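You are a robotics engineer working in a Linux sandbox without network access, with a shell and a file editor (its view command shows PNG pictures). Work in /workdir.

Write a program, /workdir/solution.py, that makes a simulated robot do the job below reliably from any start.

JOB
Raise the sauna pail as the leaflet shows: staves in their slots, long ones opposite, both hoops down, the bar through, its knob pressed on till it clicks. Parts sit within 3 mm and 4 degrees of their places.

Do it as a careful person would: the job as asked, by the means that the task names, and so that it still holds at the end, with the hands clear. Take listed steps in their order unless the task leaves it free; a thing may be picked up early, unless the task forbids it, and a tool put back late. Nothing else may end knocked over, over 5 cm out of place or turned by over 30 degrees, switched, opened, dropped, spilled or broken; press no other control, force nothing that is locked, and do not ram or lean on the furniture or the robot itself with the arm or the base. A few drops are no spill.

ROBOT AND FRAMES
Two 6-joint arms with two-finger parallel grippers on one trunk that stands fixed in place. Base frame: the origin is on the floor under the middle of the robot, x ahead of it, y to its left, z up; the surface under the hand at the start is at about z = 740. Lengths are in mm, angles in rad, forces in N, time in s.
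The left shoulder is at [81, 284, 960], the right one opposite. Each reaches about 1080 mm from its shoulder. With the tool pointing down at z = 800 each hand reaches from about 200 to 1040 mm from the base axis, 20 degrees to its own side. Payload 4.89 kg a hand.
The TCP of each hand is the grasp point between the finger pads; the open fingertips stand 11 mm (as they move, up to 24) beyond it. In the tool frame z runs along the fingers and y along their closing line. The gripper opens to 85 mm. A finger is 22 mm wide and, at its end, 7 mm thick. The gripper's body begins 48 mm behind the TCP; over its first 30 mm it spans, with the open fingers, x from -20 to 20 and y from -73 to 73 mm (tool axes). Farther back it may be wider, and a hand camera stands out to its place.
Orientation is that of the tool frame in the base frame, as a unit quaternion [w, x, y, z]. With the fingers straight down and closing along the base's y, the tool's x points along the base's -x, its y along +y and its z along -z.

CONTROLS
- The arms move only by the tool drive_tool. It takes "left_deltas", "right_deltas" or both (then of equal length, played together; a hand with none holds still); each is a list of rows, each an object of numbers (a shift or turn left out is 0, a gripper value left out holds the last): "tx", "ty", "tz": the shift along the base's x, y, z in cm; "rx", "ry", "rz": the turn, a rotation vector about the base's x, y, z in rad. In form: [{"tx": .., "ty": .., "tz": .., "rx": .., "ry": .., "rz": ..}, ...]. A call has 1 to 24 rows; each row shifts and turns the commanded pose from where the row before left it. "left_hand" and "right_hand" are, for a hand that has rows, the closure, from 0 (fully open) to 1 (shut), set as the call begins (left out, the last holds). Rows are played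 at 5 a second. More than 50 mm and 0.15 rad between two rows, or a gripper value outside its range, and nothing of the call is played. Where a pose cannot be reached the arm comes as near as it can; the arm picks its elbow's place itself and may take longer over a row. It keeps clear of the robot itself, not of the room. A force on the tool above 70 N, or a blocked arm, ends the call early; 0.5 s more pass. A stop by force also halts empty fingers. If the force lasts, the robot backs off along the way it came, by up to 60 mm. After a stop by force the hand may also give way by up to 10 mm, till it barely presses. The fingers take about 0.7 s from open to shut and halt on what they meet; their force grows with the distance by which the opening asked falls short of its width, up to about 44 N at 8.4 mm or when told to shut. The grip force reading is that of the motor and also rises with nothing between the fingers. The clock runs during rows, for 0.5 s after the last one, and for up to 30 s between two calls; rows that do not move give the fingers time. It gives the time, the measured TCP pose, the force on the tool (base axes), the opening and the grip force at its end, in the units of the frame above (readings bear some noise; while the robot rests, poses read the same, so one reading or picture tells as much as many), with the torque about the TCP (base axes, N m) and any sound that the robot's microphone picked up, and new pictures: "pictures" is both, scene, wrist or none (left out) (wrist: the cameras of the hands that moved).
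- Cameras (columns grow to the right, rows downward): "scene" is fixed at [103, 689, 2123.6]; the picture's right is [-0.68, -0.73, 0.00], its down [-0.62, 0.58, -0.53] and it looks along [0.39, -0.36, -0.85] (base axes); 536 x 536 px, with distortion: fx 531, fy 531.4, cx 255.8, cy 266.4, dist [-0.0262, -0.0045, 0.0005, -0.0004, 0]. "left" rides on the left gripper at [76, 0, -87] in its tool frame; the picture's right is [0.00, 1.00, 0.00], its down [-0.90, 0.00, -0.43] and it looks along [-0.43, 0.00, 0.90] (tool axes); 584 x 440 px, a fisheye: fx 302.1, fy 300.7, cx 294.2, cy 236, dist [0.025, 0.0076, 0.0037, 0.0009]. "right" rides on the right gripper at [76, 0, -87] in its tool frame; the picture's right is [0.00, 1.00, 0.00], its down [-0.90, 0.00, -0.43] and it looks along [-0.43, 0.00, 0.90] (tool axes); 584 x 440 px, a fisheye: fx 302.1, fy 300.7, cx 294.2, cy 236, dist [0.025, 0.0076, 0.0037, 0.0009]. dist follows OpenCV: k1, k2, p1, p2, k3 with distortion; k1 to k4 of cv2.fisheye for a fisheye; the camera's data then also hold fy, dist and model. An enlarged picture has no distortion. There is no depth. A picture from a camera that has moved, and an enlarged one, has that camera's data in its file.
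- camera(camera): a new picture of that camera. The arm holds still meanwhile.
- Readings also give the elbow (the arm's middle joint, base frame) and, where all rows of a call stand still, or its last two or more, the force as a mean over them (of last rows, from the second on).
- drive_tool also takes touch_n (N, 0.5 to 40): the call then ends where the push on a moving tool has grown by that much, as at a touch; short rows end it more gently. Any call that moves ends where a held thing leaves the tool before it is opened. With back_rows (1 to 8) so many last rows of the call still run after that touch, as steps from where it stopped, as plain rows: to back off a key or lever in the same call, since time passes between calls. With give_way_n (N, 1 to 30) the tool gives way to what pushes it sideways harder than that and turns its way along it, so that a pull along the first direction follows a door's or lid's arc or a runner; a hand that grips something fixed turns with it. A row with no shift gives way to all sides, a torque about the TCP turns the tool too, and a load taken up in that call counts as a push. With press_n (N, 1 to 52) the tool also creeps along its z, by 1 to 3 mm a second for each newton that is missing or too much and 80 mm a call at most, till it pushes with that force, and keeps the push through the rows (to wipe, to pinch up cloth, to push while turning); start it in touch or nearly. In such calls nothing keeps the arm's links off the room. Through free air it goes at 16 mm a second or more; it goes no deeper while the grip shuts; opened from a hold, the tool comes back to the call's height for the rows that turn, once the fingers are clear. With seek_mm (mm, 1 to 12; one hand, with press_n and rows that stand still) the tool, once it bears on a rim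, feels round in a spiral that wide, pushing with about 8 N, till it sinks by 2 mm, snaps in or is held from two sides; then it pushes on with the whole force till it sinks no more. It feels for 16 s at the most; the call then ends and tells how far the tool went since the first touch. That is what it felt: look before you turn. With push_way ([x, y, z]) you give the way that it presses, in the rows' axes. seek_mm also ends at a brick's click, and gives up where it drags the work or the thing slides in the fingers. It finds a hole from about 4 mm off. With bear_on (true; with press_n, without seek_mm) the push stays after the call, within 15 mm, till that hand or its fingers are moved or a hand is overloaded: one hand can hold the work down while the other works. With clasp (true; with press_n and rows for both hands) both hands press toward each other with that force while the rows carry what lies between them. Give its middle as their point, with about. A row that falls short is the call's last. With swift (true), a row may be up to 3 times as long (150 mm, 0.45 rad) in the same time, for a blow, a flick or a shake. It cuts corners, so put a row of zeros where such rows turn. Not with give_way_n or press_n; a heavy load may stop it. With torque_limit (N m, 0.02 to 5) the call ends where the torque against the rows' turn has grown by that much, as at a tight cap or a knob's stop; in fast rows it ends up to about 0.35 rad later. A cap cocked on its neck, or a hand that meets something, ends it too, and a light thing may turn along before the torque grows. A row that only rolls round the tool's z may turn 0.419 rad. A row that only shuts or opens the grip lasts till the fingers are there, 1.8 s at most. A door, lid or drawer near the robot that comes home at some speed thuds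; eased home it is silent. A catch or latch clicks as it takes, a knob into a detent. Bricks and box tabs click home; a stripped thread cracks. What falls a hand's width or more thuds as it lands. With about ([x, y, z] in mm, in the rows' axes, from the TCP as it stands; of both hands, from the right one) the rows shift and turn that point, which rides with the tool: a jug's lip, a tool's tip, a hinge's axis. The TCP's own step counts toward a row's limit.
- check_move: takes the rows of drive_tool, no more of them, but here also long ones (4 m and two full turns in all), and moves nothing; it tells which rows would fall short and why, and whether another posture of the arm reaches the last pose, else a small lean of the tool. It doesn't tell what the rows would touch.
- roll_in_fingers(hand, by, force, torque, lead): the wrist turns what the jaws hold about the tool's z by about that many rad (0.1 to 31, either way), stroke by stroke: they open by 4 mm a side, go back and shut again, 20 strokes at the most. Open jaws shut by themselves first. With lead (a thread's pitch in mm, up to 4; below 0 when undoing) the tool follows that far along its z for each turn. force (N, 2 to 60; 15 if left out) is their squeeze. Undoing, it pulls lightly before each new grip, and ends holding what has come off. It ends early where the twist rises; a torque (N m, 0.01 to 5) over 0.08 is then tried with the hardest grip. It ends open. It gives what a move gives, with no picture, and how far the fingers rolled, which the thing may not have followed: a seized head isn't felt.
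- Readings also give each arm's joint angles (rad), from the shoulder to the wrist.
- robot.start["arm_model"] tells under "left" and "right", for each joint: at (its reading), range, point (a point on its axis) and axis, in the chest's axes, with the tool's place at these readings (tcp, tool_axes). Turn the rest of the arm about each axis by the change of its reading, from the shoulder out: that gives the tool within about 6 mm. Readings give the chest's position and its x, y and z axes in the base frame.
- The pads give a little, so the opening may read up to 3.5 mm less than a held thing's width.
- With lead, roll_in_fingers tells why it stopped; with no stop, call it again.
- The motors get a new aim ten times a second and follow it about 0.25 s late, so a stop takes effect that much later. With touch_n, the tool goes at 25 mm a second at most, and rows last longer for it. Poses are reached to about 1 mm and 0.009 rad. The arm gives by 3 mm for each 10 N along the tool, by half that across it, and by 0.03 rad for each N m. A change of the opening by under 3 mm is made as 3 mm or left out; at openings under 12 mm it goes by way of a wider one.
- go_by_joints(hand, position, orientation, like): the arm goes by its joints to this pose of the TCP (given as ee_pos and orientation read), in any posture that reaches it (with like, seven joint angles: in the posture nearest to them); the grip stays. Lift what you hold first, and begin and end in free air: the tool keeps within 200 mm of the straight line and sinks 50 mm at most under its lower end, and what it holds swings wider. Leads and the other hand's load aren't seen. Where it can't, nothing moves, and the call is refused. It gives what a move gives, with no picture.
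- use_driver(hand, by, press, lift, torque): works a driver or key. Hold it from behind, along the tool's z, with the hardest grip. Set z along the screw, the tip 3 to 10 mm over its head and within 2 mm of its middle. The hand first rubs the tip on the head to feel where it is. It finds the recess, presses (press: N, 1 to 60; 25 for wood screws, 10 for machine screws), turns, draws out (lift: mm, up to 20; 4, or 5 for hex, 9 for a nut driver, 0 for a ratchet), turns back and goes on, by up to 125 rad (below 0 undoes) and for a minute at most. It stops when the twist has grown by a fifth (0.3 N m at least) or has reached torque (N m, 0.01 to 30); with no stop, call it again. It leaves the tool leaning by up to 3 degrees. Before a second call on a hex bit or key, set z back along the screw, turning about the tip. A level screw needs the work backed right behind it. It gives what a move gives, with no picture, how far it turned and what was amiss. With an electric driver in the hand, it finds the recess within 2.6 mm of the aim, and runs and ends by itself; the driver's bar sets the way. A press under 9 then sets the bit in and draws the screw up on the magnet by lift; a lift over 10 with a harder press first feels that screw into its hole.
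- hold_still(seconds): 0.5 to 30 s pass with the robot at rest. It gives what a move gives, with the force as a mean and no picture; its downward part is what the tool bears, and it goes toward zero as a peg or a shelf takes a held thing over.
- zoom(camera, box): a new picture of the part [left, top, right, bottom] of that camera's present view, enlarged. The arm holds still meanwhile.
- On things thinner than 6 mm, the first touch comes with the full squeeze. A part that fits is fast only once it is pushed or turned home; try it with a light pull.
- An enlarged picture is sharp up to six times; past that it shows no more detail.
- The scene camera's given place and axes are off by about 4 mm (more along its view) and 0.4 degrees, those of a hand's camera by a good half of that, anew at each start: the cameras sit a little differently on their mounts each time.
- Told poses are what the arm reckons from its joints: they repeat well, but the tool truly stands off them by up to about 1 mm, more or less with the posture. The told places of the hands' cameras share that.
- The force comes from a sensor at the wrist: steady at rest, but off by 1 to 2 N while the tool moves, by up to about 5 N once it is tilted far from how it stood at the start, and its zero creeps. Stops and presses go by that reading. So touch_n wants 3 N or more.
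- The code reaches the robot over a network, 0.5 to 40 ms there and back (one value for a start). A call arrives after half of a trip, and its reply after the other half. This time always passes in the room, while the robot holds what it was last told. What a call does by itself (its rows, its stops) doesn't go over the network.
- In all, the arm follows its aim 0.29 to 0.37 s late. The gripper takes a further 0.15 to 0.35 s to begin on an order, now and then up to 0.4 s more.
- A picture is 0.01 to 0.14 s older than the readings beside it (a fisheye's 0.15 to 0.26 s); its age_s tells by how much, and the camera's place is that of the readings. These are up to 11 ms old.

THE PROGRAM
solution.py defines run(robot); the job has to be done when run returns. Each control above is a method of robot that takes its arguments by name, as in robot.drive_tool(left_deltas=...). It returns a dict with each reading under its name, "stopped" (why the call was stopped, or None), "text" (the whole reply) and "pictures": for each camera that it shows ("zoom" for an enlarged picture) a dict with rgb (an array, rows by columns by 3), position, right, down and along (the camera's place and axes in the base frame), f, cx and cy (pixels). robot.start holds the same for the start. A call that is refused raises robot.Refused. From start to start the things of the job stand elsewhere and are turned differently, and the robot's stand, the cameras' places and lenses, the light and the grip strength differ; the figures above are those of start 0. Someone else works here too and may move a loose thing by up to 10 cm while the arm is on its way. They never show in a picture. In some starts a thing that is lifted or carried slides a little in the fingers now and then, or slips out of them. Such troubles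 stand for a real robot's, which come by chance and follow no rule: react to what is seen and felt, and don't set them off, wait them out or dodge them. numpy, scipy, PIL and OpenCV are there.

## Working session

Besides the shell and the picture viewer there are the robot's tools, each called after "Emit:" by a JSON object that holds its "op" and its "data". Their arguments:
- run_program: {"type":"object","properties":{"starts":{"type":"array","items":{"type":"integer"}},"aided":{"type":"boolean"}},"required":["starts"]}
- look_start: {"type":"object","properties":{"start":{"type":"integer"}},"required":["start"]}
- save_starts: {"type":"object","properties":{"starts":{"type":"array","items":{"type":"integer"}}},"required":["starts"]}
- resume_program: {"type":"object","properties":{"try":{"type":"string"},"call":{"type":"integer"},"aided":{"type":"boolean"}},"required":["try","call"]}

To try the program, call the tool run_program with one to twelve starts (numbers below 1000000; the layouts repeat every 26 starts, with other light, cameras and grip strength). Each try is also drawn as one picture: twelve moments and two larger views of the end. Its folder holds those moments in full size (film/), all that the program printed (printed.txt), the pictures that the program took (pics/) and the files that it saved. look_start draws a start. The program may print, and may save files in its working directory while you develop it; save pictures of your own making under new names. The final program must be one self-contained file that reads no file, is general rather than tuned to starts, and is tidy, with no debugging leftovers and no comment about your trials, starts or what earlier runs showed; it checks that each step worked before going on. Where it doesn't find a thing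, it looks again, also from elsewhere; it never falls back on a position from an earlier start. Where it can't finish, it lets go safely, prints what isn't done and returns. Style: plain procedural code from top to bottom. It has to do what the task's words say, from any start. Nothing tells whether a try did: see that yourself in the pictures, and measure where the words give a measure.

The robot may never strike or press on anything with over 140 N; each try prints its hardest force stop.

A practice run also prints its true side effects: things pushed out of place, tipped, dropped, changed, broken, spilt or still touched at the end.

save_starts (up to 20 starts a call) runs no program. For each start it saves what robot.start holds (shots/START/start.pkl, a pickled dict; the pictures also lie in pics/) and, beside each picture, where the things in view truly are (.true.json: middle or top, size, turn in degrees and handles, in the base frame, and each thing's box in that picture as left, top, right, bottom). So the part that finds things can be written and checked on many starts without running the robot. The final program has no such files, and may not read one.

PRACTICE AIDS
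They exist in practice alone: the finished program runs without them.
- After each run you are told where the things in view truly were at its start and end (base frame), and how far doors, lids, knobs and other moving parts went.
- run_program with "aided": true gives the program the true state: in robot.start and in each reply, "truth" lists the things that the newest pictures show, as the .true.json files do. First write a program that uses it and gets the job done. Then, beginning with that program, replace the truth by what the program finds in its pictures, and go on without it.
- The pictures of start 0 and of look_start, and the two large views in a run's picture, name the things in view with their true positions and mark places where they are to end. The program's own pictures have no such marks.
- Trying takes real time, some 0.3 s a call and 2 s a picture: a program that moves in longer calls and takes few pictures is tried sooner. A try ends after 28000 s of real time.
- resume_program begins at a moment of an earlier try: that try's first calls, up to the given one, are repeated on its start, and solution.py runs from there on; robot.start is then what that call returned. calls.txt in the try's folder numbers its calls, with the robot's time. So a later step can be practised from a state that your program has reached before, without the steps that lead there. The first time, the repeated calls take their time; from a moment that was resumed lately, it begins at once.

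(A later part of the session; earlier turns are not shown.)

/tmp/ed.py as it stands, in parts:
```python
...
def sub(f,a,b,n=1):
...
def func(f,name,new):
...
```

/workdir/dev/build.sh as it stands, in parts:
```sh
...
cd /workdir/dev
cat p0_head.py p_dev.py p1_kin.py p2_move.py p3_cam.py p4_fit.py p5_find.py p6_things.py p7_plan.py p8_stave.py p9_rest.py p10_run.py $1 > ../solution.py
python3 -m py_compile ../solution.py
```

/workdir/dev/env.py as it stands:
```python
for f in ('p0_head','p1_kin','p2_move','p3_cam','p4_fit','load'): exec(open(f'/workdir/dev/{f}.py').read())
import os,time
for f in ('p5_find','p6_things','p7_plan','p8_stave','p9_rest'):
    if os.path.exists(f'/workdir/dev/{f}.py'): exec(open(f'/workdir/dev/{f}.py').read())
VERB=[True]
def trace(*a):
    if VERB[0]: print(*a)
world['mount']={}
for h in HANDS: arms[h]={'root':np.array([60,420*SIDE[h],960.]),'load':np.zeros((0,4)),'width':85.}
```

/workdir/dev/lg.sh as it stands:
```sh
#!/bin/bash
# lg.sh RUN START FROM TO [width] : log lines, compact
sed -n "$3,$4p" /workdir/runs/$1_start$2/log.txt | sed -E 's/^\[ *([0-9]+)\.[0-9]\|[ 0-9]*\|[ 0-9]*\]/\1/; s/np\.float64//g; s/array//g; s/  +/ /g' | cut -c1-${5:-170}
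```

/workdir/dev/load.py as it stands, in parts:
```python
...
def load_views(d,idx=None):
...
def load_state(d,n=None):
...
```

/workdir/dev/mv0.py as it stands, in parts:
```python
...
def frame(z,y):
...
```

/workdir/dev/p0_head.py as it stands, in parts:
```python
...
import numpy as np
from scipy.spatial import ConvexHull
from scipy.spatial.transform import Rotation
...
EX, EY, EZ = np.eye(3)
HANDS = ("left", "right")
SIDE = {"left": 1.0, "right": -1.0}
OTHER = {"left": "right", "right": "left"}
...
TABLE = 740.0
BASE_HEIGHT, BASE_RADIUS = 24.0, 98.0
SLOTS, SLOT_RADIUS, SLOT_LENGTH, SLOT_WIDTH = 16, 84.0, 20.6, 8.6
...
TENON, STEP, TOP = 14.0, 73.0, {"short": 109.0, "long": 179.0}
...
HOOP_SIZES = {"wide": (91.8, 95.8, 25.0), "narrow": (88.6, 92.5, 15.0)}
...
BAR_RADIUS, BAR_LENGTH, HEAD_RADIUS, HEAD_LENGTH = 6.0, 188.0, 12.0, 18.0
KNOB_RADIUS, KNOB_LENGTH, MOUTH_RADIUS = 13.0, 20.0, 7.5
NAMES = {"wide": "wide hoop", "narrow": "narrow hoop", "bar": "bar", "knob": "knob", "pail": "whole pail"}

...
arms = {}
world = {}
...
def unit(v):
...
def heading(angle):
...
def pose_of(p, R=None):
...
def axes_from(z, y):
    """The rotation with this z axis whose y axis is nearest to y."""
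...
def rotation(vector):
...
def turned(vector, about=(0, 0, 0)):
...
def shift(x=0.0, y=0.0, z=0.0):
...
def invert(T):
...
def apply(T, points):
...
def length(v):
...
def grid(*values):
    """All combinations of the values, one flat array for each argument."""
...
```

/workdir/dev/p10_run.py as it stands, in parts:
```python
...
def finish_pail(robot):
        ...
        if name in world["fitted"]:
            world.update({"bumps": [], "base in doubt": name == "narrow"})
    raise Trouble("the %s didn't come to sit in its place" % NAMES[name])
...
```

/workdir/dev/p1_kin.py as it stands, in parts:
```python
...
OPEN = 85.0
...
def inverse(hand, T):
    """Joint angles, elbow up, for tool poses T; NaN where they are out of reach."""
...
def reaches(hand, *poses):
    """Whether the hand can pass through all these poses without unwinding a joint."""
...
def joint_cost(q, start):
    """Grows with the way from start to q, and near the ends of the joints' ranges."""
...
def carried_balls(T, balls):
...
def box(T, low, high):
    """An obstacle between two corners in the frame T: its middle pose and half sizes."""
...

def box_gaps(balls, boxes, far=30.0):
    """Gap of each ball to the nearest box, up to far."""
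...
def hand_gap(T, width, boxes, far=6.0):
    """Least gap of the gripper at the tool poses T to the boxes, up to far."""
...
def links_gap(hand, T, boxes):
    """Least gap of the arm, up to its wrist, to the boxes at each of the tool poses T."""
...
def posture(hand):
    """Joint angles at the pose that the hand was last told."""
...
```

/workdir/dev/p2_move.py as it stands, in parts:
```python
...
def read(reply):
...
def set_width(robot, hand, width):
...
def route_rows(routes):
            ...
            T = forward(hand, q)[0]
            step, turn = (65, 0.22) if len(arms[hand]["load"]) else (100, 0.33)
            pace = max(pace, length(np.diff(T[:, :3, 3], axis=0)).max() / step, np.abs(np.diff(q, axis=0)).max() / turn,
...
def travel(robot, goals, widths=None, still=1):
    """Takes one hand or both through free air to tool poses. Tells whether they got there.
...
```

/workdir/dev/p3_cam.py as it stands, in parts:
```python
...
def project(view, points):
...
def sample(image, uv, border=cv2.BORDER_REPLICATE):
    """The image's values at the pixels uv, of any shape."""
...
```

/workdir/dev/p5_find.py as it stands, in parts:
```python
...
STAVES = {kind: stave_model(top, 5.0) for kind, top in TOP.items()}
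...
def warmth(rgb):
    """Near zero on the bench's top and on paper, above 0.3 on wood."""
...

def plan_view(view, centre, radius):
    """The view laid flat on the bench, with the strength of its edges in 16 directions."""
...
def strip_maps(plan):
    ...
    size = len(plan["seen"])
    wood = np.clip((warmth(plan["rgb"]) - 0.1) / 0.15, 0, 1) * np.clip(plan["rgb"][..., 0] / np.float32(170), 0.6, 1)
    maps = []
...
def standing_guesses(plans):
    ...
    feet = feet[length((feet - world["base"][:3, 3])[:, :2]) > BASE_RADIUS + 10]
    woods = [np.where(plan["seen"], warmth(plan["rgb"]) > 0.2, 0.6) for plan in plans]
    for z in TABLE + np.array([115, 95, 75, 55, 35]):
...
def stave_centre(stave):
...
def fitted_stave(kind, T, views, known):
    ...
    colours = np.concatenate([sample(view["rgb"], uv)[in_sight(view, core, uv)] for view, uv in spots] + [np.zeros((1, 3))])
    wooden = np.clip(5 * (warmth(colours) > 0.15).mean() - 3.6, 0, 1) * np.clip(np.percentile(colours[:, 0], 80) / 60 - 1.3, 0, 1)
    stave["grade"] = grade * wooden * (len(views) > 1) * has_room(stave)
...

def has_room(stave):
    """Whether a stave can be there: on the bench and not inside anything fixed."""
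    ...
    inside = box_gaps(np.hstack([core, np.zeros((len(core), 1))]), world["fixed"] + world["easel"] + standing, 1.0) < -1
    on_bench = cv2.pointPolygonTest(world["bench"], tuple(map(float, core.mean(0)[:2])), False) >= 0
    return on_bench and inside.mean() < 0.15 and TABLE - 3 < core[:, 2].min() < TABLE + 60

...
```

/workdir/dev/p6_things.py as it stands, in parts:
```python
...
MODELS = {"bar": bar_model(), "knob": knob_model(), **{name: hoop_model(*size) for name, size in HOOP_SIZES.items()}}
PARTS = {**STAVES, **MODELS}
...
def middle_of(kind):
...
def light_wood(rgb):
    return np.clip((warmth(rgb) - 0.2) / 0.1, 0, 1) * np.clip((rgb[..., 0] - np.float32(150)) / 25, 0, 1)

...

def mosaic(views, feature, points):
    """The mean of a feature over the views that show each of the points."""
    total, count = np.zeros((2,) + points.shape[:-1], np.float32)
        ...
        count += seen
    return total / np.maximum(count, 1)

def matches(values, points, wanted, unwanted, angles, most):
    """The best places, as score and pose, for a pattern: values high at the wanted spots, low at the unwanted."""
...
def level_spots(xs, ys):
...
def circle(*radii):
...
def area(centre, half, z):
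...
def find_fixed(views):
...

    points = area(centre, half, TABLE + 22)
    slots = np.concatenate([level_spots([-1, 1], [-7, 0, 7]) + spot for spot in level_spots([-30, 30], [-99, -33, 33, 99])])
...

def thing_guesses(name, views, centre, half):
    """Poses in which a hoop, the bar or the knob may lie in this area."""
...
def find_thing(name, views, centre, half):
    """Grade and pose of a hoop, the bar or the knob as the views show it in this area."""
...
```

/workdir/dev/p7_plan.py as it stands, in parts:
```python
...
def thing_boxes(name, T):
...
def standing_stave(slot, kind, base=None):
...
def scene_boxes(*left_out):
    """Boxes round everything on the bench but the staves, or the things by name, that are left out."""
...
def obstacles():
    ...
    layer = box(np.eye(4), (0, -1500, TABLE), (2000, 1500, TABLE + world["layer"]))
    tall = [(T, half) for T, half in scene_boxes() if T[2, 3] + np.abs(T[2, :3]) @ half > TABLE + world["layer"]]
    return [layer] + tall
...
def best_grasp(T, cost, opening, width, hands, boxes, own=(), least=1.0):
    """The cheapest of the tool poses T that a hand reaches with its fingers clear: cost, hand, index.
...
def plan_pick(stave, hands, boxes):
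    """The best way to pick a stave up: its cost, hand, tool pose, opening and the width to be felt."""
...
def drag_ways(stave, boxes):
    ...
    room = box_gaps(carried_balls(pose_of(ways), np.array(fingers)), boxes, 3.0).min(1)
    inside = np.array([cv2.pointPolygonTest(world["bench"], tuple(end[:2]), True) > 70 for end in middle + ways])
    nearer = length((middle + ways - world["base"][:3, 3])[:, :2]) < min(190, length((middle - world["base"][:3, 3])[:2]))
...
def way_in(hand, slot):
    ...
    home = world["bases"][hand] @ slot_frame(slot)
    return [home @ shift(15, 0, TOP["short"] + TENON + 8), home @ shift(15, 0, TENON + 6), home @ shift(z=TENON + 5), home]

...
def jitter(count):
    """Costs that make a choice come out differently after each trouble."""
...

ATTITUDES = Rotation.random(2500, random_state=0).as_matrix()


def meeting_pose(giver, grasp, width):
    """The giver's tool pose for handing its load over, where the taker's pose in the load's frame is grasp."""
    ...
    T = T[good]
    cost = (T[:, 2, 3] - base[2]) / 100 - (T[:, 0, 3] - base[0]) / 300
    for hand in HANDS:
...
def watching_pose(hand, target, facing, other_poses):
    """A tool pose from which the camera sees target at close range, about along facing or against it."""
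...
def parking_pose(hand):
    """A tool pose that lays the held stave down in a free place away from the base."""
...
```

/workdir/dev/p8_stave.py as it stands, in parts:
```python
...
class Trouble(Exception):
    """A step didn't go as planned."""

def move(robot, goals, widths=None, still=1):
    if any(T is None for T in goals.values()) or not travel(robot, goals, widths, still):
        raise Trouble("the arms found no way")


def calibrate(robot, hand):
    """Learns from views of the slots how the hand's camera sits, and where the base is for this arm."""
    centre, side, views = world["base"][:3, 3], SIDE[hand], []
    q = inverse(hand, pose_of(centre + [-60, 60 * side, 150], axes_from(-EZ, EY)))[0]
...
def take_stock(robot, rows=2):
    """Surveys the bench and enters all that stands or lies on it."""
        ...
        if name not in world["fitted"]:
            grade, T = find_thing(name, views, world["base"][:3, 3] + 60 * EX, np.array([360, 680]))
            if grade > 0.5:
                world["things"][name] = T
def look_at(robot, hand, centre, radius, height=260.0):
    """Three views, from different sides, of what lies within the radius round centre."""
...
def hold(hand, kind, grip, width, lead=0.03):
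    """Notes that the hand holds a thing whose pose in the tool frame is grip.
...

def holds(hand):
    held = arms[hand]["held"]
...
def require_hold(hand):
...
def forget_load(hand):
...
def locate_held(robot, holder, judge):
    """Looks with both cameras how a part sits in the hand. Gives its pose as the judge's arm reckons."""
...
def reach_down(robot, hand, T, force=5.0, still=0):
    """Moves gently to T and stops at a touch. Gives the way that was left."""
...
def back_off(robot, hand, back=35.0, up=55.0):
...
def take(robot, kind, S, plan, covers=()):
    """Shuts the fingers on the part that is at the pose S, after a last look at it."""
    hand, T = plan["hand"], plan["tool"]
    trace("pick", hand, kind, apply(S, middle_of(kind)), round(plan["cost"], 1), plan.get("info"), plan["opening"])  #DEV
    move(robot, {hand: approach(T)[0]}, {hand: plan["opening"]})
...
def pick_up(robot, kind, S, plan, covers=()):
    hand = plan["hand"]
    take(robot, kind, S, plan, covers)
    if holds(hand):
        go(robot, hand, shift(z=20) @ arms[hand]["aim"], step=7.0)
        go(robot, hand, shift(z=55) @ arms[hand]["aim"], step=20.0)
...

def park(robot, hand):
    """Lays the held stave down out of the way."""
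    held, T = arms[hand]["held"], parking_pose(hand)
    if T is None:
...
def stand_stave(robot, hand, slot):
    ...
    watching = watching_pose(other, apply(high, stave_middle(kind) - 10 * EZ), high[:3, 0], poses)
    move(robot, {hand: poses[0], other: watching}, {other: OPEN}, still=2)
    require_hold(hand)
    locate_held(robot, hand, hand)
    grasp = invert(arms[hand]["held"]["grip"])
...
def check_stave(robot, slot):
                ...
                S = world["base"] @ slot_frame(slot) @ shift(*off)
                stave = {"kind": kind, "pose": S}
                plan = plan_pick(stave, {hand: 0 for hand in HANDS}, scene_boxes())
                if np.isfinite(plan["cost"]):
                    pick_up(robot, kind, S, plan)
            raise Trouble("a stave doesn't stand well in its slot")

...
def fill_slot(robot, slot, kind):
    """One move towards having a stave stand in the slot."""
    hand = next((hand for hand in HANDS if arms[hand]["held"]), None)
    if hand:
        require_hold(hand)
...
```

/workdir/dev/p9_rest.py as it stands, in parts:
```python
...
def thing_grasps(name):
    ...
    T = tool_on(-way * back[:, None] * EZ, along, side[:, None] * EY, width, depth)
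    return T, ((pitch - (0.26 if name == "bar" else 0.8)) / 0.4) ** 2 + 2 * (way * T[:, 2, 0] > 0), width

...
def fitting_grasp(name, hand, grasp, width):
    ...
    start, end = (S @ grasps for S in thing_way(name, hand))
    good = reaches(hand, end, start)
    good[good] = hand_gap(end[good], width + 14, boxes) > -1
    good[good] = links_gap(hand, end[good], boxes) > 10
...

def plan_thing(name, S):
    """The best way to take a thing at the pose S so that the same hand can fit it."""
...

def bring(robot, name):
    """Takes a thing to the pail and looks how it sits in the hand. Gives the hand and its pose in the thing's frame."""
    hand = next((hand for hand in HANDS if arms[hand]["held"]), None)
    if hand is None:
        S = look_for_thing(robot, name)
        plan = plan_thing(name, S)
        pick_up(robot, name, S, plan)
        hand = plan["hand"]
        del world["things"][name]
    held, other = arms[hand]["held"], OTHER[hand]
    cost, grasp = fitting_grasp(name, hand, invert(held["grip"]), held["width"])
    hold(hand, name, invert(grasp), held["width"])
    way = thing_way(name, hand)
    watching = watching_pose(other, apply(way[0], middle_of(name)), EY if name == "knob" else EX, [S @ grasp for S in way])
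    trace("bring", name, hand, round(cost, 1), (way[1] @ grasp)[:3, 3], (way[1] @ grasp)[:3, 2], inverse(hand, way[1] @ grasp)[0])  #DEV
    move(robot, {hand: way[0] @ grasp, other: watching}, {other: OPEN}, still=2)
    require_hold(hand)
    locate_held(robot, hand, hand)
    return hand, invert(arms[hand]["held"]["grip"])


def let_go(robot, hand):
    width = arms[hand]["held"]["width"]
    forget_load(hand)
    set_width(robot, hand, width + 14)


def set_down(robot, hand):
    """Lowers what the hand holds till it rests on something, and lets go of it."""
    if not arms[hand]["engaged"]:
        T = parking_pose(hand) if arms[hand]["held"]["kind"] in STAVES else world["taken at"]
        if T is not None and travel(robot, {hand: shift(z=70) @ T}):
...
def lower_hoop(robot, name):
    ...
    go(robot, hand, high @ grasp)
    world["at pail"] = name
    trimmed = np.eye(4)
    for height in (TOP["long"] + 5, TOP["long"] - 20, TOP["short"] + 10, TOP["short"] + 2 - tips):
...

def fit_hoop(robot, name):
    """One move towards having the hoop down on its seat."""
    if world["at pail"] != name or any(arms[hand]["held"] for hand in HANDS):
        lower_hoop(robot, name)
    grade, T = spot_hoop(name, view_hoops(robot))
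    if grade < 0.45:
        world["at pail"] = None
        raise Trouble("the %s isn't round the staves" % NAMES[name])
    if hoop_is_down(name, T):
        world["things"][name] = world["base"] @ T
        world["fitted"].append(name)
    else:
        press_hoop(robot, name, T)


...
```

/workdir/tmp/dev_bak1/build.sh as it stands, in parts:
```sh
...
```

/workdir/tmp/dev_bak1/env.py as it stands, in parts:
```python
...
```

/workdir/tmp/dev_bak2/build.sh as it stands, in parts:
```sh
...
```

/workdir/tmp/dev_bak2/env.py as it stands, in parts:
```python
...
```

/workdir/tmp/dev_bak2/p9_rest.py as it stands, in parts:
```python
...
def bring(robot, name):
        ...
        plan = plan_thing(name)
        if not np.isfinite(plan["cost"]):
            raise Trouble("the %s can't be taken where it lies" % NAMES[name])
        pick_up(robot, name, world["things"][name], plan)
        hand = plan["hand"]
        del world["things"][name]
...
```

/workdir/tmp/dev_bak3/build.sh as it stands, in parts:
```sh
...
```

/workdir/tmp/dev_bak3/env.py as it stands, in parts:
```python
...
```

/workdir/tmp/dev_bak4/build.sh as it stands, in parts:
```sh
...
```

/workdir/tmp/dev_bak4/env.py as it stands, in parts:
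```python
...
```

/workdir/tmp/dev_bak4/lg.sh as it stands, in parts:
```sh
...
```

```bash
cd /workdir; cp -r dev tmp/dev_bak5; cat > tmp/tk.py <<'E'
exec(open('/workdir/dev/env.py').read())
import re
VERB[0]=False
for d in sorted(glob.glob('/workdir/runs/020_start*')+glob.glob('/workdir/runs/018_start*')):
    L=open(d+'/log.txt').read().split('\n')
    k=[i for i,l in enumerate(L) if 'pick right knob' in l]
    if d.endswith('49'): idx=[269,270,271]
    elif not k: continue
    else:
        n=[int(re.search(r'check view (\d+)',l).group(1)) for l in L[k[0]:k[0]+6] if 'check view' in l]
        if not n: continue
        idx=[n[0]-3,n[0]-2,n[0]-1]
    fs=sorted(glob.glob(d+'/state_*.pkl'))
    for f in fs[::-1]:
        load_state(d,int(f[-8:-4]))
        if 'knob' in world['things'] and 'knob' not in world['fitted'] and 'bar' not in world['fitted']: break
    T=world['things']['knob']; V=load_views(d,idx)
    top=apply(T,circle(2,4,6,8)+20*EZ)
    cols=[sample(v['rgb'],project(v,top)) for v in V]
    c=T[:3,3]; pts=area(c,55,TABLE+14)
    sc=matches(mosaic(V,dark_wood,pts),pts,circle(4,8,10),circle(21,25),[0],1)[0][0]
    print(d[-11:],[c.mean(0).round().astype(int).tolist() for c in cols],round(sc,2))
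E
python3 tmp/tk.py
```

```text
018_start26 [[97, 46, 26], [90, 41, 21], [92, 43, 24]] 1.0
018_start27 [[90, 42, 25], [96, 44, 24], [92, 47, 32]] 0.98
018_start29 [[82, 40, 24], [82, 38, 21], [86, 42, 27]] 0.98
018_start31 [[93, 48, 32], [86, 42, 24], [93, 47, 31]] 0.97
018_start34 [[91, 46, 32], [82, 37, 20], [83, 40, 25]] 0.99
018_start36 [[86, 42, 27], [70, 31, 16], [88, 43, 26]] 1.0
020_start38 [[97, 41, 23], [105, 43, 23], [103, 44, 26]] 1.0
020_start39 [[90, 44, 27], [77, 34, 17], [88, 42, 24]] 1.0
020_start40 [[93, 43, 28], [93, 41, 23], [88, 40, 26]] 0.99
020_start41 [[80, 37, 22], [76, 32, 16], [79, 35, 19]] 0.99
020_start42 [[85, 42, 28], [73, 32, 16], [74, 34, 20]] 0.98
020_start44 [[96, 49, 32], [94, 45, 25], [90, 44, 28]] 0.99
020_start45 [[75, 37, 25], [71, 31, 16], [77, 38, 25]] 0.99
020_start46 [[82, 40, 25], [80, 38, 22], [87, 46, 34]] 0.98
020_start47 [[92, 47, 33], [84, 39, 24], [89, 41, 24]] 0.99
020_start48 [[84, 40, 23], [88, 41, 24], [86, 47, 35]] 0.99
020_start49 [[159, 88, 65], [165, 85, 57], [145, 83, 67]] 0.85
```

```bash
cd /workdir; cat dev/ed.py dev/build.sh; cat > tmp/edit5.py <<'E'
import sys; sys.path.insert(0,'/workdir/dev')
from ed import sub, func
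import os; os.chdir('/workdir/dev')

# bright pictures
sub('p5_find.py','''def plan_view(view, centre, radius):''','''def wood_tint(rgb):
    """The warmth, taken for that of wood where the picture is too bright to show it."""
    return np.maximum(warmth(rgb), np.float32(0.3) * (rgb[..., 0] > 250))


def plan_view(view, centre, radius):''')
sub('p5_find.py','np.clip((warmth(plan["rgb"]) - 0.1) / 0.15, 0, 1)','np.clip((wood_tint(plan["rgb"]) - 0.1) / 0.15, 0, 1)')
sub('p5_find.py','warmth(plan["rgb"]) > 0.2, 0.6)','wood_tint(plan["rgb"]) > 0.2, 0.6)')
sub('p5_find.py','(warmth(colours) > 0.15)','(wood_tint(colours) > 0.15)')
sub('p6_things.py','np.clip((warmth(rgb) - 0.2) / 0.1, 0, 1)','np.clip((wood_tint(rgb) - 0.2) / 0.1, 0, 1)')
# the bench's edge
sub('p5_find.py','''on_bench = cv2.pointPolygonTest(world["bench"], tuple(map(float, core.mean(0)[:2])), False) >= 0
    return on_bench and inside''','''return from_edge(core.mean(0)) > -25 and inside''')
sub('p5_find.py','''def has_room(stave):''','''def from_edge(point):
    """How far inside the bench's outline a point lies."""
    return cv2.pointPolygonTest(world["bench"], (float(point[0]), float(point[1])), True)


def has_room(stave):''')
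sub('p7_plan.py','''cv2.pointPolygonTest(world["bench"], tuple(end[:2]), True) > 70''','''from_edge(end) > 70''')
# gentle carrying
sub('p2_move.py','(65, 0.22) if len','(50, 0.17) if len')
sub('p7_plan.py','(T[:, 0, 3] - base[0]) / 300','(T[:, 0, 3] - base[0]) / 120')
sub('p7_plan.py','home @ shift(15, 0, TOP["short"] + TENON + 8)','home @ shift(40, 0, TOP["short"] + TENON + 8)')

func('p7_plan.py','parking_pose','''def parking_poses(hand):
    """Tool poses that lay a held stave, bar or knob down in a free place away from the base, the best first."""
    held, base = arms[hand]["held"], world["base"][:3, 3]
    kind, grip, middle = held["kind"], held["grip"], middle_of(held["kind"])
    up, height, levels = -unit(grip[2, :3] * [1, 1, 0]), KNOB_RADIUS, [0]
    if kind in STAVES:
        axis = int(np.abs(grip[1, :2]).argmin())
        up, height, levels = np.sign(up[axis]) * np.eye(3)[axis], (7, 17)[axis], [0, RACK_HEIGHT]
    x, y, turn, level = grid(np.arange(-160, 260, 20), SIDE[hand] * np.arange(-300, 620, 20),
                             np.arange(12) * np.pi / 6, levels)
    R = rotation(turn[:, None] * EZ) @ axes_from(up, EZ).T
    S = pose_of(np.stack([base[0] + x, base[1] + y, TABLE + level + height], -1) - R @ middle, R)
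    T = S @ invert(grip)
    good = (np.hypot(x, y) > 215) & reaches(hand, T, shift(30, 0, 0) @ T, shift(z=70) @ T)
    S, T, level, centres = S[good], T[good], level[good], apply(S[good], middle)
    cost = length((T - arms[hand]["pose"])[:, :3, 3]) / 300 + 0.3 * joint_cost(inverse(hand, T), posture(hand))
    if kind in STAVES:
        others = np.array([stave_centre(stave) for stave in world["staves"]] + [base])
        cost += np.clip(130 - length(centres[:, None] - others).min(1), 0, None) / 60
    else:
        cost += S[:, 1, 2] + length(centres - base - [-60, 280 * SIDE[FITTERS[kind][0]], 0]) / 100
    hoops = [box(P, (-90, -90, 0), (90, 90, 30)) for name, P in world["things"].items() if name in HOOP_SIZES]
    boxes = scene_boxes() + hoops
    above_racks = [(P, half) for P, half in boxes if box_top(P, half) > TABLE + RACK_HEIGHT + 0.9]
    half = PARTS[kind]["corners"][:, 2].max() - middle[2]
    feet = np.stack(grid([0], [0], middle[2] + (half - 10) * np.array([-1, 0, 1]), [0]), -1)
    room = np.stack(grid([0], [0], middle[2] + (half - 14) * np.linspace(-1, 1, 9), [25]), -1)
    room[2:7, 3] = 38
    for k in np.array_split(np.argsort(cost), len(cost) // 1500 + 1):
        under = carried_balls(S[k], feet)
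        under[..., 2] = TABLE + RACK_HEIGHT - 2
        k = k[(level[k] == 0) | (box_gaps(under, world["racks"]).max(1) < -1)]
        gaps = [box_gaps(carried_balls(S[k], room), some, 1.0).min(1) for some in (boxes, above_racks)]
        k = [i for i in k[np.where(level[k] == 0, *gaps) > 0] if min(map(from_edge, apply(S[i], feet[:, :3]))) > 60]
        for i in k[:40]:
            if (hand_gap(shift(z=np.array([2, 30])) @ T[i], held["width"] + 16, boxes).min() > 1
                    and links_gap(hand, T[i], boxes)[0] > 15):
                yield T[i]
''')
sub('p7_plan.py','if T[2, 3] + np.abs(T[2, :3]) @ half > TABLE + world["layer"]]','if box_top(T, half) > TABLE + world["layer"]]')
sub('p1_kin.py','''def box_gaps(''','''def box_top(T, half):
    return T[2, 3] + np.abs(T[2, :3]) @ half


def box_gaps(''')
sub('p0_head.py','BASE_HEIGHT, BASE_RADIUS = 24.0, 98.0','BASE_HEIGHT, BASE_RADIUS, RACK_HEIGHT = 24.0, 98.0, 22.0')
sub('p0_head.py','NAMES = {','FITTERS = {"wide": HANDS, "narrow": HANDS, "bar": ("left",), "knob": ("right",)}\nNAMES = {')
sub('p6_things.py','area(centre, half, TABLE + 22)','area(centre, half, TABLE + RACK_HEIGHT)')

func('p8_stave.py','park','''def park(robot, hand, T):
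    """Lays what the hand holds down, with the tool at T."""
    held = arms[hand]["held"]
    if T is None:
        raise Trouble("there is no free place to lay a part down")
    trace("park", hand, T[:3, 3], T[:3, 2], (T @ held["grip"])[:3, 2])  #DEV
    move(robot, {hand: shift(z=70) @ T})
    reach_down(robot, hand, shift(z=-4) @ T, 4.0)
    require_hold(hand)
    if held["kind"] in STAVES:
        world["staves"].append({"kind": held["kind"], "pose": T @ held["grip"], "grade": 0.7})
        world["parked"].append(stave_centre(world["staves"][-1]))
    else:
        world["things"][held["kind"]] = T @ held["grip"]
    set_width(robot, hand, held["width"] + 16)
    forget_load(hand)
    back_off(robot, hand)
''')
sub('p8_stave.py','            park(robot, hand)','            park(robot, hand, next(parking_poses(hand), None))')
sub('p9_rest.py','T = parking_pose(hand) if arms','T = next(parking_poses(hand), None) if arms')
func('p8_stave.py','move','''def move(robot, goals, widths=None, still=1):
    arrived = all(T is not None for T in goals.values()) and travel(robot, goals, widths, still)
    for hand in goals:
        if arms[hand]["held"]:
            require_hold(hand)
    if not arrived:
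        raise Trouble("the arms found no way")
''')
sub('p8_stave.py','''{other: OPEN}, still=2)
    require_hold(hand)
    locate_held''','''{other: OPEN}, still=2)
    locate_held''')

# things
sub('p9_rest.py','''    return T, ((pitch - (0.26 if name == "bar" else 0.8)) / 0.4) ** 2 + 2 * (way * T[:, 2, 0] > 0), width''',
'''    cost = ((pitch - (0.26 if name == "bar" else 0.8)) / 0.4) ** 2 + 2 * (way * T[:, 2, 0] > 0)
    if name == "knob":
        T, cost = np.concatenate([T, turned(np.pi * EX, middle_of(name)) @ T]), np.tile(cost, 2)
    return T, cost, width''')
sub('p9_rest.py','''    good = reaches(hand, end, start)
''','''    good = reaches(hand, end, start) & (hand in FITTERS[name])
''')
func('p9_rest.py','plan_thing','''def plan_thing(name, S, detour=np.inf):
    """The best way to take a thing at the pose S; detour is the cost of a grasp with which it can't be fitted."""
    grasps, costs, width = thing_grasps(name)
    best, T = {"cost": np.inf}, (S @ rolled(grasps)).reshape(-1, 4, 4)
    for hand in HANDS:
        cost = np.tile(costs + [min(detour, fitting_grasp(name, hand, grasp, width)[0]) for grasp in grasps], 32)
        cost = np.where(T[:, 2, 2] < -0.45, cost + 30 * T[:, 2, 1] ** 2 + jitter(len(T)), np.inf)
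        for spare in (22, 11):
            total, _, k = best_grasp(T, cost + 3 * (spare < 15), width + spare, width, {hand: 0},
                                     scene_boxes(name), thing_boxes(name, S), 0.5)
            if total < best["cost"]:
                best = {"cost": total, "hand": hand, "tool": T[k], "opening": width + spare, "width": width}
                best["info"] = (T[k][:3, 2], T[k][:3, 0])  #DEV
    return best
''')
sub('p8_stave.py','''    hand, T = plan["hand"], plan["tool"]
    trace("pick"''','''    if not np.isfinite(plan["cost"]):
        raise Trouble("a part can't be taken where it is")
    hand, T = plan["hand"], plan["tool"]
    trace("pick"''')
sub('p8_stave.py','''    hand = plan["hand"]
    take(robot, kind, S, plan, covers)
''','''    take(robot, kind, S, plan, covers)
    hand = plan["hand"]
''')
sub('p8_stave.py','''                stave = {"kind": kind, "pose": S}
                plan = plan_pick(stave, {hand: 0 for hand in HANDS}, scene_boxes())
                if np.isfinite(plan["cost"]):
                    pick_up(robot, kind, S, plan)
''','''                pick_up(robot, kind, S, plan_pick({"kind": kind, "pose": S}, {hand: 0 for hand in HANDS}, scene_boxes()))
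''')
func('p9_rest.py','bring','''def bring(robot, name):
    """Takes a thing to the pail and looks how it sits in the hand. Gives the hand and its pose in the thing's frame.

    A thing that can't be fitted as it was taken is laid down where it can be taken anew.
    """
    for _ in range(4):
        if holder() is None:
            S = look_for_thing(robot, name)
            pick_up(robot, name, S, plan_thing(name, S, np.inf if name in HOOP_SIZES else 15))
            del world["things"][name]
        hand = holder()
        held, other = arms[hand]["held"], OTHER[hand]
        cost, grasp = fitting_grasp(name, hand, invert(held["grip"]), held["width"])
        if not np.isfinite(cost):
            places = [world["taken at"]] if name in HOOP_SIZES else (
                T for T in itertools.islice(parking_poses(hand), 40) if plan_thing(name, T @ held["grip"])["cost"] < 10)
            park(robot, hand, next(iter(places), None))
            continue
        hold(hand, name, invert(grasp), held["width"])
        way = thing_way(name, hand)
        watching = watching_pose(other, apply(way[0], middle_of(name)), EY if name == "knob" else EX, [S @ grasp for S in way])
        trace("bring", name, hand, round(cost, 1), (way[1] @ grasp)[:3, 3], (way[1] @ grasp)[:3, 2], inverse(hand, way[1] @ grasp)[0])  #DEV
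        move(robot, {hand: way[0] @ grasp, other: watching}, {other: OPEN}, still=2)
        locate_held(robot, hand, hand)
        if (arms[hand]["held"]["grip"][:3, 2] @ grasp[2, :3]) > 0.9:
            return hand, invert(arms[hand]["held"]["grip"])
    raise Trouble("the %s couldn't be taken the right way" % NAMES[name])
''')
sub('p8_stave.py','''def holds(hand):''','''def holder():
    """The hand that has a load, if any."""
    return next((hand for hand in HANDS if arms[hand]["held"]), None)


def holds(hand):''')
sub('p8_stave.py','''    hand = next((hand for hand in HANDS if arms[hand]["held"]), None)
    if hand:''','''    hand = holder()
    if hand:''')
E
python3 tmp/edit5.py
```

```text
import re
def sub(f,a,b,n=1):
    s=open('/workdir/dev/'+f).read()
    assert s.count(a)>=1,(f,a[:60])
    assert n==0 or s.count(a)==n,(f,a[:60],s.count(a))
    open('/workdir/dev/'+f,'w').write(s.replace(a,b))
def func(f,name,new):
    s=open('/workdir/dev/'+f).read()
    m=re.search(r'^def '+name+r'\(.*?(?=^\S|\Z)',s.split('\0')[0][0:],re.S|re.M) if False else None
    i=s.index('\ndef '+name+'(')+1 if not s.startswith('def '+name+'(') else 0
    m=re.compile(r'\n\n\n(?=\S)').search(s,i)
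    j=m.start() if m else len(s.rstrip('\n'))
    open('/workdir/dev/'+f,'w').write(s[:i]+new.strip('\n')+s[j:])
#!/bin/bash
# build.sh [extra part]  -> development solution.py
cd /workdir/dev
cat p0_head.py p_dev.py p1_kin.py p2_move.py p3_cam.py p4_fit.py p5_find.py p6_things.py p7_plan.py p8_stave.py p9_rest.py p10_run.py $1 > ../solution.py
python3 -m py_compile ../solution.py
```

```bash
cd /workdir; cat > tmp/edit6.py <<'E'
import sys; sys.path.insert(0,'/workdir/dev')
from ed import sub, func
func('p6_things.py','thing_guesses','''def level_guesses(name, views, centre, half):
    """Poses in which a hoop, the bar or the knob may lie level in this area."""
    if name in HOOP_SIZES:
        inner, outer, height = HOOP_SIZES[name]
        points = area(centre, half, TABLE + 0.7 * height)
        ring, beside = circle((inner + outer) / 2), circle(inner - 11, outer + 11)
        found = matches(mosaic(views, dark_wood, points), points, ring, beside, [0], 2)
        return [shift(z=-0.7 * height) @ T for score, T in found if score > 0.15]
    if name == "bar":
        points, along = area(centre, half, TABLE + 18), np.arange(-80, 101, 4)
        wanted = np.vstack([level_spots(along, [-3, 3]), level_spots([-97, -94, -91], np.arange(-9, 10, 2))])
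        unwanted = np.vstack([level_spots(along, [-13, 13]), level_spots([-110, 109], np.arange(-9, 10, 1.5))])
        found = matches(mosaic(views, dark_wood, points), points, wanted, unwanted, np.arange(120) * np.pi / 60, 2)
        return [T @ pose_of([-85, 0, z], axes_from(EX, EY)) for score, T in found for z in (3, -8) if score > 0.25]
    found = []
    for level in (TABLE, TABLE + RACK_HEIGHT):
        points = area(centre, half, level + 14)
        found += matches(mosaic(views, dark_wood, points), points, circle(4, 8, 10), circle(21, 25), [0], 5)
    if "bar" in world["things"]:
        found = [(score, T) for score, T in found if depth_in(MODELS["bar"], world["things"]["bar"], T[:3, 3]) < -12]
    least = max([0.3] + [score - 0.15 for score, _ in found])
    attitudes = [np.eye(3), np.diag([1.0, -1, -1])] + [axes_from(way, EZ) for way in heading(np.arange(12) * np.pi / 6)]
    return [pose_of(T[:3, 3] + ((KNOB_LENGTH / 2 if R[2, 2] else KNOB_RADIUS) - 14) * EZ, R) @ shift(z=-KNOB_LENGTH / 2)
            for score, T in found for R in attitudes if score > least]


def fallen_guesses(name, views, centre, radius):
    """Poses, at any height and slant, in which a hoop or the bar follows what the views agree on as dark wood."""
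    step, chance = 5.0, np.random.default_rng(0)
    points = np.stack([level_grid(centre[:2] - radius - 40, centre[:2] + radius + 40, z, step)
                       for z in np.arange(TABLE, TABLE + 270, step)], 2)
    dark = mosaic(views, dark_wood, points, 2) ** 2
    dark = np.pad(gaussian_filter(dark, 0.8) - gaussian_filter(dark, (3, 3, 0.8)), 1)
    if name == "bar":
        spine, attitudes = np.linspace(3 - HEAD_LENGTH, BAR_LENGTH - 3, 24)[:, None] * EZ, ATTITUDES
    else:
        spine, attitudes = circle(HOOP_SIZES[name][0] + 2)[::4] + middle_of(name), ATTITUDES[ATTITUDES[:, 2, 2] > 0]

    def scores(poses):
        index = np.rint((apply(poses, spine) - points[0, 0, 0]) / step).astype(int) + 1
        return dark.ravel()[np.ravel_multi_index(np.moveaxis(index, -1, 0), dark.shape, mode="clip")].mean(-1)

    seeds = points.reshape(-1, 3)[np.argsort(-dark[1:-1, 1:-1, 1:-1], axis=None)[:1500]]
    found = []
    for seed in chance.choice(seeds, 60):
        R = rotation(chance.normal(0, 0.1, 3)) @ chance.choice(attitudes, 2500)
        poses = pose_of(seed - (R @ chance.choice(spine, 2500)[..., None])[..., 0], R)
        for spread in (5, 4, 3, 2, 1):
            best = poses[scores(poses).argmax()] @ pose_of(middle_of(name))
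            x = spread * chance.normal(0, [1, 1, 1, 0.012, 0.012, 0.012], (250, 6)) * (np.arange(250) > 0)[:, None]
            poses = best @ pose_of(x[:, :3], rotation(x[:, 3:])) @ pose_of(-middle_of(name))
        found.append((scores(poses).max(), poses[scores(poses).argmax()]))
    guesses = []
    for _, T in sorted(found, key=lambda guess: -guess[0]):
        if all(length((T - other)[:3, 3]) > 8 for other in guesses):
            guesses.append(T)
    if name == "bar":
        guesses = [T @ turned(angle * EX, middle_of(name)) for T in guesses for angle in (0, np.pi)]
    return guesses[:8]
''')
func('p6_things.py','find_thing','''def find_thing(name, views, guesses):
    """Grade and pose of a hoop, the bar or the knob as the views show it near one of the guesses."""
    model, fits = MODELS[name], [(0.0, 0.0, None)]
    staves = world["staves"] + [standing_stave(slot, kind) for slot, kind in world["placed"].items()]
    spread = (6, 6, 6, 0.04, 0.04, 0.001) if name in HOOP_SIZES else (6, 6, 6, 0.15, 0.15, 0.001)
    for T in guesses:
        covers = [(STAVES[stave["kind"]], stave["pose"]) for stave in staves
                  if length((stave["pose"] - T)[:3, 3]) < (150 if name == "knob" else 300)]
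        T, grade = fit_model(model, T, showing(views, apply(T, model["corners"])), (5, 3, 1.8, 1.2), 0, spread, covers)
        afloat = abs(apply(T, model["corners"])[:, 2].min() - TABLE) * (name != "bar")
        fits.append((grade - 0.01 * min(afloat, 12), grade, T))
    _, grade, T = max(fits, key=lambda fit: fit[0])
    trace("thing", name, round(grade, 2), None if T is None else (T[:3, 3], T[:3, 2]), np.sort([f[1] for f in fits])[::-1][:4], views[0].get("n"))  #DEV
    return grade, T
''')
sub('p6_things.py','''def mosaic(views, feature, points):
    """The mean of a feature over the views that show each of the points."""''','''def mosaic(views, feature, points, least=1):
    """The mean of a feature over the views that show each of the points, as if there were at least so many."""''')
sub('p6_things.py','np.maximum(count, 1)','np.maximum(count, least)')
sub('p0_head.py','from scipy.spatial import ConvexHull','from scipy.ndimage import gaussian_filter\nfrom scipy.spatial import ConvexHull')
sub('p7_plan.py','''ATTITUDES = Rotation.random(2500, random_state=0).as_matrix()


''','')
sub('p0_head.py','HANDS = ("left", "right")','ATTITUDES = Rotation.random(2500, random_state=0).as_matrix()\nHANDS = ("left", "right")')
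sub('p8_stave.py','''            grade, T = find_thing(name, views, world["base"][:3, 3] + 60 * EX, np.array([360, 680]))
''','''            guesses = level_guesses(name, views, world["base"][:3, 3] + 60 * EX, np.array([360, 680]))
            grade, T = find_thing(name, views, guesses)
''')
func('p9_rest.py','look_for_thing','''def look_round(robot, name, centre, radius):
    """Looks for a thing within the radius round centre, and enters it where it is found."""
    views = look_at(robot, "left" if centre[1] > 0 else "right", centre, radius, max(200, 1.9 * radius))
    last = [world["things"].pop(name)] if name in world["things"] else []
    fits = [find_thing(name, views, last + level_guesses(name, views, centre, radius))]
    if fits[0][0] < 0.6 and name != "knob":
        fits.append(find_thing(name, views, fallen_guesses(name, views, centre, radius)))
    grade, T = max(fits, key=lambda fit: fit[0])
    if grade > 0.52:
        world["things"][name] = T


def look_for_thing(robot, name):
    """Finds a thing where it was last, else round there, else anywhere on the bench; the last look is a close one."""
    things, radius = world["things"], 55.0 if name == "knob" else 125.0
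    for _ in range(7):
        if name in things:
            centre = apply(things[name], middle_of(name))
            look_round(robot, name, centre, radius)
            if name in things and length(apply(things[name], middle_of(name)) - centre) < 30:
                world["doubts"] = []
                return things[name]
            world["doubts"].append(centre)
        elif world["doubts"]:
            look_round(robot, name, np.append(world["doubts"].pop()[:2], TABLE + 40), radius + 120)
        else:
            take_stock(robot, 2 + world["surveys"] % 2)
            world["doubts"].append(world["base"][:3, 3])
    raise Trouble("the %s wasn't found" % NAMES[name])
''')
sub('p9_rest.py','''    world["at pail"] = name
    trimmed = np.eye(4)''','''    trimmed = np.eye(4)''')
func('p9_rest.py','fit_hoop','''def fit_hoop(robot, name):
    """One move towards having the hoop down on its seat."""
    if holder() or world["at pail"] != name:
        world["at pail"] = name
        lower_hoop(robot, name)
    grade, T = spot_hoop(name, view_hoops(robot))
    if grade < 0.45 or length(apply(T, middle_of(name))[:2]) > 9:
        world["at pail"] = None
    elif hoop_is_down(name, T):
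        world["things"][name] = world["base"] @ T
        world["fitted"].append(name)
    else:
        press_hoop(robot, name, T)
''')
sub('p10_run.py','world.update({"bumps": [], "base in doubt": name == "narrow"})','world.update({"bumps": [], "doubts": [], "base in doubt": name == "narrow"})')
E
python3 tmp/edit6.py; dev/build.sh; python3 -m pyflakes solution.py 2>/dev/null | head; python3 tmp/t49.py | grep -v "^\[2"; cat >> tmp/t43.py <<'E'
V=load_views(d,range(239,263))
near=[v for v in V if in_picture(v,project(v,c))]
print([(s['kind'],stave_centre(s),s['grade']) for s in find_staves([v for v in V if v['n'] in (239,241,243)],world['base'][:3,3]+[-90,160,-10],215.,V)])
print([(s['kind'],stave_centre(s),s['grade']) for s in find_staves([v for v in V if v['n'] in (258,260,262)],world['base'][:3,3]+[-90,-160,-10],215.,V)])
E
python3 tmp/t43.py | tail -2
```

```text
['0062', '0116', '0171', '0209', '0276', '0314', '0373', '0410', '0459', '0496', '0545', '0583', '0632', '0672', '0753', '0975']
[('short', array([937.96, 153.33, 747.74]), np.float64(0.8895483554825598))]
[('short', array([ 980.28, -481.44,  747.5 ]), np.float64(0.8595295676549948))]
[('short', array([463.49, -18.24, 747.16]), np.float64(0.6802673931146581))]
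[('short', array([461.79, -17.94, 746.47]), np.float64(0.6261336075372325))]
```

```bash
cd /workdir; ls runs/020_start39 | grep state_ | tr '\n' ' '; grep "===" runs/020_start39/log.txt | tail -14 | head -7| cut -c1-60; echo '{"dir":"020_start39"}' > dev/e9.json; dev/build.sh e9.py
```

```text
state_0061.pkl state_0097.pkl state_0153.pkl state_0190.pkl state_0248.pkl state_0285.pkl state_0321.pkl state_0359.pkl state_0416.pkl state_0455.pkl state_0491.pkl state_0528.pkl state_0568.pkl state_0605.pkl state_0671.pkl state_0710.pkl state_0747.pkl state_0781.pkl state_0814.pkl state_0877.pkl state_0884.pkl state_0901.pkl state_0922.pkl state_0931.pkl state_0940.pkl state_0949.pkl state_0958.pkl state_0967.pkl state_0976.pkl [1050.1|1381| 107] === slot 8 short calls 710
[1103.7|1445| 109] === wide calls 747
[1150.5|1498| 110] === narrow calls 781
[1192.8|1547| 111] === bar calls 814
[1282.5|1702| 115] === bar calls 877
[1291.9|1713| 117] === knob calls 884
[1316.7|1735| 117] === knob calls 901
```

Emit:
{"op": "resume_program", "data": {"try": "020_start39", "call": 901}}

```text
start 39: the program ran to its end; ended at 1547 s after 161 calls; force stops 0; side effects: none; picture: runs/021_start39/film.png
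truly, at the start (base frame, mm): long stave middle [940.0, -245.0, 747.0], turned -14.0 degrees; short stave middle [701.0, -469.0, 747.0], turned -66.0 degrees; short stave middle [870.0, -44.0, 753.0], turned -88.0 degrees; short stave middle [861.0, -451.0, 747.0], turned 160.0 degrees; short stave middle [904.0, -130.0, 763.0], turned 0.0 degrees; short stave middle [721.0, -414.0, 747.0], turned 85.0 degrees; short stave middle [556.0, -77.0, 747.0], turned -82.0 degrees; short stave middle [907.0, 53.0, 747.0], turned -14.0 degrees; long stave middle [848.0, 275.0, 768.0], turned -17.0 degrees; short stave middle [708.0, 486.0, 747.0], turned -128.0 degrees; short stave middle [712.0, 285.0, 747.0], turned 80.0 degrees; short stave middle [622.0, 225.0, 747.0], turned -123.0 degrees; short stave middle [738.0, 558.0, 747.0], turned 83.0 degrees; short stave middle [901.0, 179.0, 747.0], turned 177.0 degrees; short stave middle [943.0, 413.0, 747.0], turned 33.0 degrees; short stave middle [731.0, 216.0, 747.0], turned -15.0 degrees
truly, at the end (base frame, mm): long stave middle [760.0, 133.0, 846.0], turned 90.0 degrees; short stave middle [701.0, 109.0, 810.0], turned 135.0 degrees; short stave middle [792.0, 127.0, 810.0], turned 68.0 degrees; short stave middle [728.0, -28.0, 810.0], turned -113.0 degrees; short stave middle [819.0, 109.0, 810.0], turned 45.0 degrees; short stave middle [701.0, -10.0, 810.0], turned -135.0 degrees; short stave middle [844.0, 50.0, 810.0], turned 0.0 degrees; short stave middle [819.0, -10.0, 810.0], turned -45.0 degrees; long stave middle [760.0, -34.0, 846.0], turned -90.0 degrees; short stave middle [683.0, 17.0, 810.0], turned -158.0 degrees; short stave middle [838.0, 17.0, 810.0], turned -23.0 degrees; short stave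 middle [838.0, 82.0, 810.0], turned 23.0 degrees; short stave middle [683.0, 81.0, 810.0], turned 157.0 degrees; short stave middle [792.0, -28.0, 810.0], turned -68.0 degrees; short stave middle [676.0, 49.0, 810.0], turned 180.0 degrees; short stave middle [728.0, 127.0, 810.0], turned 113.0 degrees
The pail is raised.
```

```bash
cd /workdir; dev/lg.sh 021 39 1 200 170 | grep -v -E "press |trim" | head -50
```

```text
1316 === knob calls 901
1322 thing knob 0.11 (([ 671.3 , -378.17, 741.56]), ([-0.1 , 0.01, 1. ])) [0.11 0. ] 1
1327 thing knob 0.87 (([ 613.3 , -256.49, 759.7 ]), ([ 0.02, -0.05, -1. ])) [0.87 0.65 0.61 0.59] 4
1333 thing knob 0.93 (([ 614.06, -257.32, 760.23]), ([-0.01, 0. , -1. ])) [0.93 0.93 0.91 0.62] 7
1333 pick right knob [ 613.94 -257.28 750.23] 2.2 (([-0.34, 0.8 , -0.49]), ([-0.18, 0.46, 0.87])) 48.0
1338 check view 10 0.94 [ 0.34 -0.6 -0. ]
1344 shut 25.6 [ 2.5 -0.9 -0.5]
1346 bring knob right 1.3 [760.55 -35.76 934.68] [ 0. -0.5 -0.86] [0.47 1.03 0.56 1.34 2.04 2.1 ]
1351 held right right views 11 knob 0.79 [ 0.69 -0.28 -1.66] [-0.65 -1.86 0. ] w 25.6 [0.82 0.52]
1359 bar views 13 0.75 head [ -0.39 98.94 152.42] tip [ -0.08 -89.05 151.75]
1359 ear 1 0.75 [0.48 3.89 0.07]
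1367 fingers left [-0.17 -0.02 -0.14] [ 0.2 0.5 -0.2]
1373 TEXT ['right hand out of reach, approached as far as the arm can: row 4 (row 4: the arm would meet the other arm; short by 4.0 mm and 0.0 rad)', "stopped in row 4 (r
1373 touched right left 8.2 [-1.3 0.2 0.7]
1373 started [0. 0.] [-1.06 0.43 -2.78] [-1.3 0.2 0.7] [-0.4 0.9 -0.4]
1375 touched right left 10.8 [-1.5 -0.6 1.6]
1375 started [2. 0.] [ 1.14 0.14 -0.18] [-1.5 -0.6 1.6] [ 0. 0.8 -0.3]
1381 TEXT ['right hand out of reach, approached as far as the arm can: row 4 (row 4: the arm would meet the other arm; short by 4.0 mm and 0.0 rad)'] {'touch_n': 3.5}
1381 started [-2. 0.] [-1.66 -0.07 -6.18] [-1.3 0.1 -0.1] [ 0.2 0.1 -0.4]
1383 TEXT ['right hand out of reach, approached as far as the arm can: row 1 (row 1: the arm would meet the other arm; short by 17.0 mm and 0.0 rad)'] {}
1389 touched right left 6.6 [ 0. -0.1 -1. ]
1389 fingers right [-0.38 -6.53 0.59] [ 0. -0.1 -1. ]
1393 TEXT ['heard: snap'] {}
1396 === knob calls 964
1407 bar views 16 0.71 head [ -1.3 86.79 153.22] tip [ -0.85 -101.21 152.5 ]
1407 knob 0.72 [ 0.08 0.85 178.37]
1407 === pail calls 971
1423 hoop wide views 19 [(0.56, 0), (0.57, 0), (0.25, 19), (0.23, 50), (0.23, 69), (0.32, 77), (0.31, 99), (0.29, 120), (0.3, 126), (0.3, 144), (0.34, 174)] [ 0.03 -0.01 
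1431 pressed left [168.75 10. ] stroke 7.790953373372293 left 0.0 [-3.7 2.3 14.5]
1434 === pail calls 986
1446 hoop wide views 23 [(0.55, 0), (0.56, -1), (0.26, 18), (0.22, 51), (0.23, 68), (0.31, 77), (0.3, 99), (0.32, 123), (0.31, 125), (0.32, 144), (0.34, 171)] [ 0.04 0. 1
1456 pressed right [202.5 10. ] stroke 7.457836048698972 left 0.0 [-4.3 -1.4 13.6]
1459 === pail calls 1002
1471 hoop wide views 27 [(0.58, 0), (0.52, -1), (0.24, 19), (0.25, 51), (0.27, 70), (0.31, 77), (0.3, 98), (0.3, 124), (0.3, 126), (0.33, 144), (0.32, 174)] [-0.01 0.01 1
1471 hoop narrow views 27 [(0.59, 73), (0.59, 73), (0.36, 84), (0.26, 100), (0.32, 116), (0.35, 121), (0.34, 133), (0.31, 136), (0.33, 148), (0.36, 157), (0.37, 175)] [-0
1479 bar views 31 0.69 head [ -0.44 87.08 152.53] tip [ -0.4 -100.92 152.79]
1479 knob 0.74 [ 0.24 0.53 178.54]
1479 ear 0 0.72 [ 0.07 -3.93 1.33]
1479 ear 1 0.86 [ 0.05 0.12 -0.38]
1489 upright 0 10.4 [0. 0.5 0.2] [ 0.9 -0.03 -0.34]
1492 === pail calls 1025
1503 hoop wide views 34 [(0.56, 0), (0.51, -1), (0.26, 18), (0.23, 51), (0.26, 70), (0.24, 71), (0.29, 99), (0.3, 121), (0.3, 126), (0.31, 144), (0.35, 171)] [-0. 0.01 1.
1503 hoop narrow views 34 [(0.61, 73), (0.61, 73), (0.36, 85), (0.26, 100), (0.31, 116), (0.34, 121), (0.35, 133), (0.3, 136), (0.35, 152), (0.32, 164), (0.37, 175)] [-0.
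1512 bar views 38 0.74 head [ -1.06 89.44 152.69] tip [ -0.5 -98.56 152.87]
1512 knob 0.74 [ 0.1 0.73 178.54]
1512 ear 0 0.73 [-0.21 -0.53 0.91]
1512 ear 1 0.81 [ 0.32 2.48 -0.27]
1521 upright 1 10.4 [-0.4 0.1 0.6] [-0.02 -0.43 -0.41]
1523 === pail calls 1047
1534 hoop wide views 41 [(0.58, 0), (0.58, -1), (0.23, 18), (0.22, 51), (0.21, 69), (0.29, 77), (0.34, 96), (0.29, 120), (0.3, 126), (0.32, 144), (0.33, 174)] [ 0.03 0.01
```

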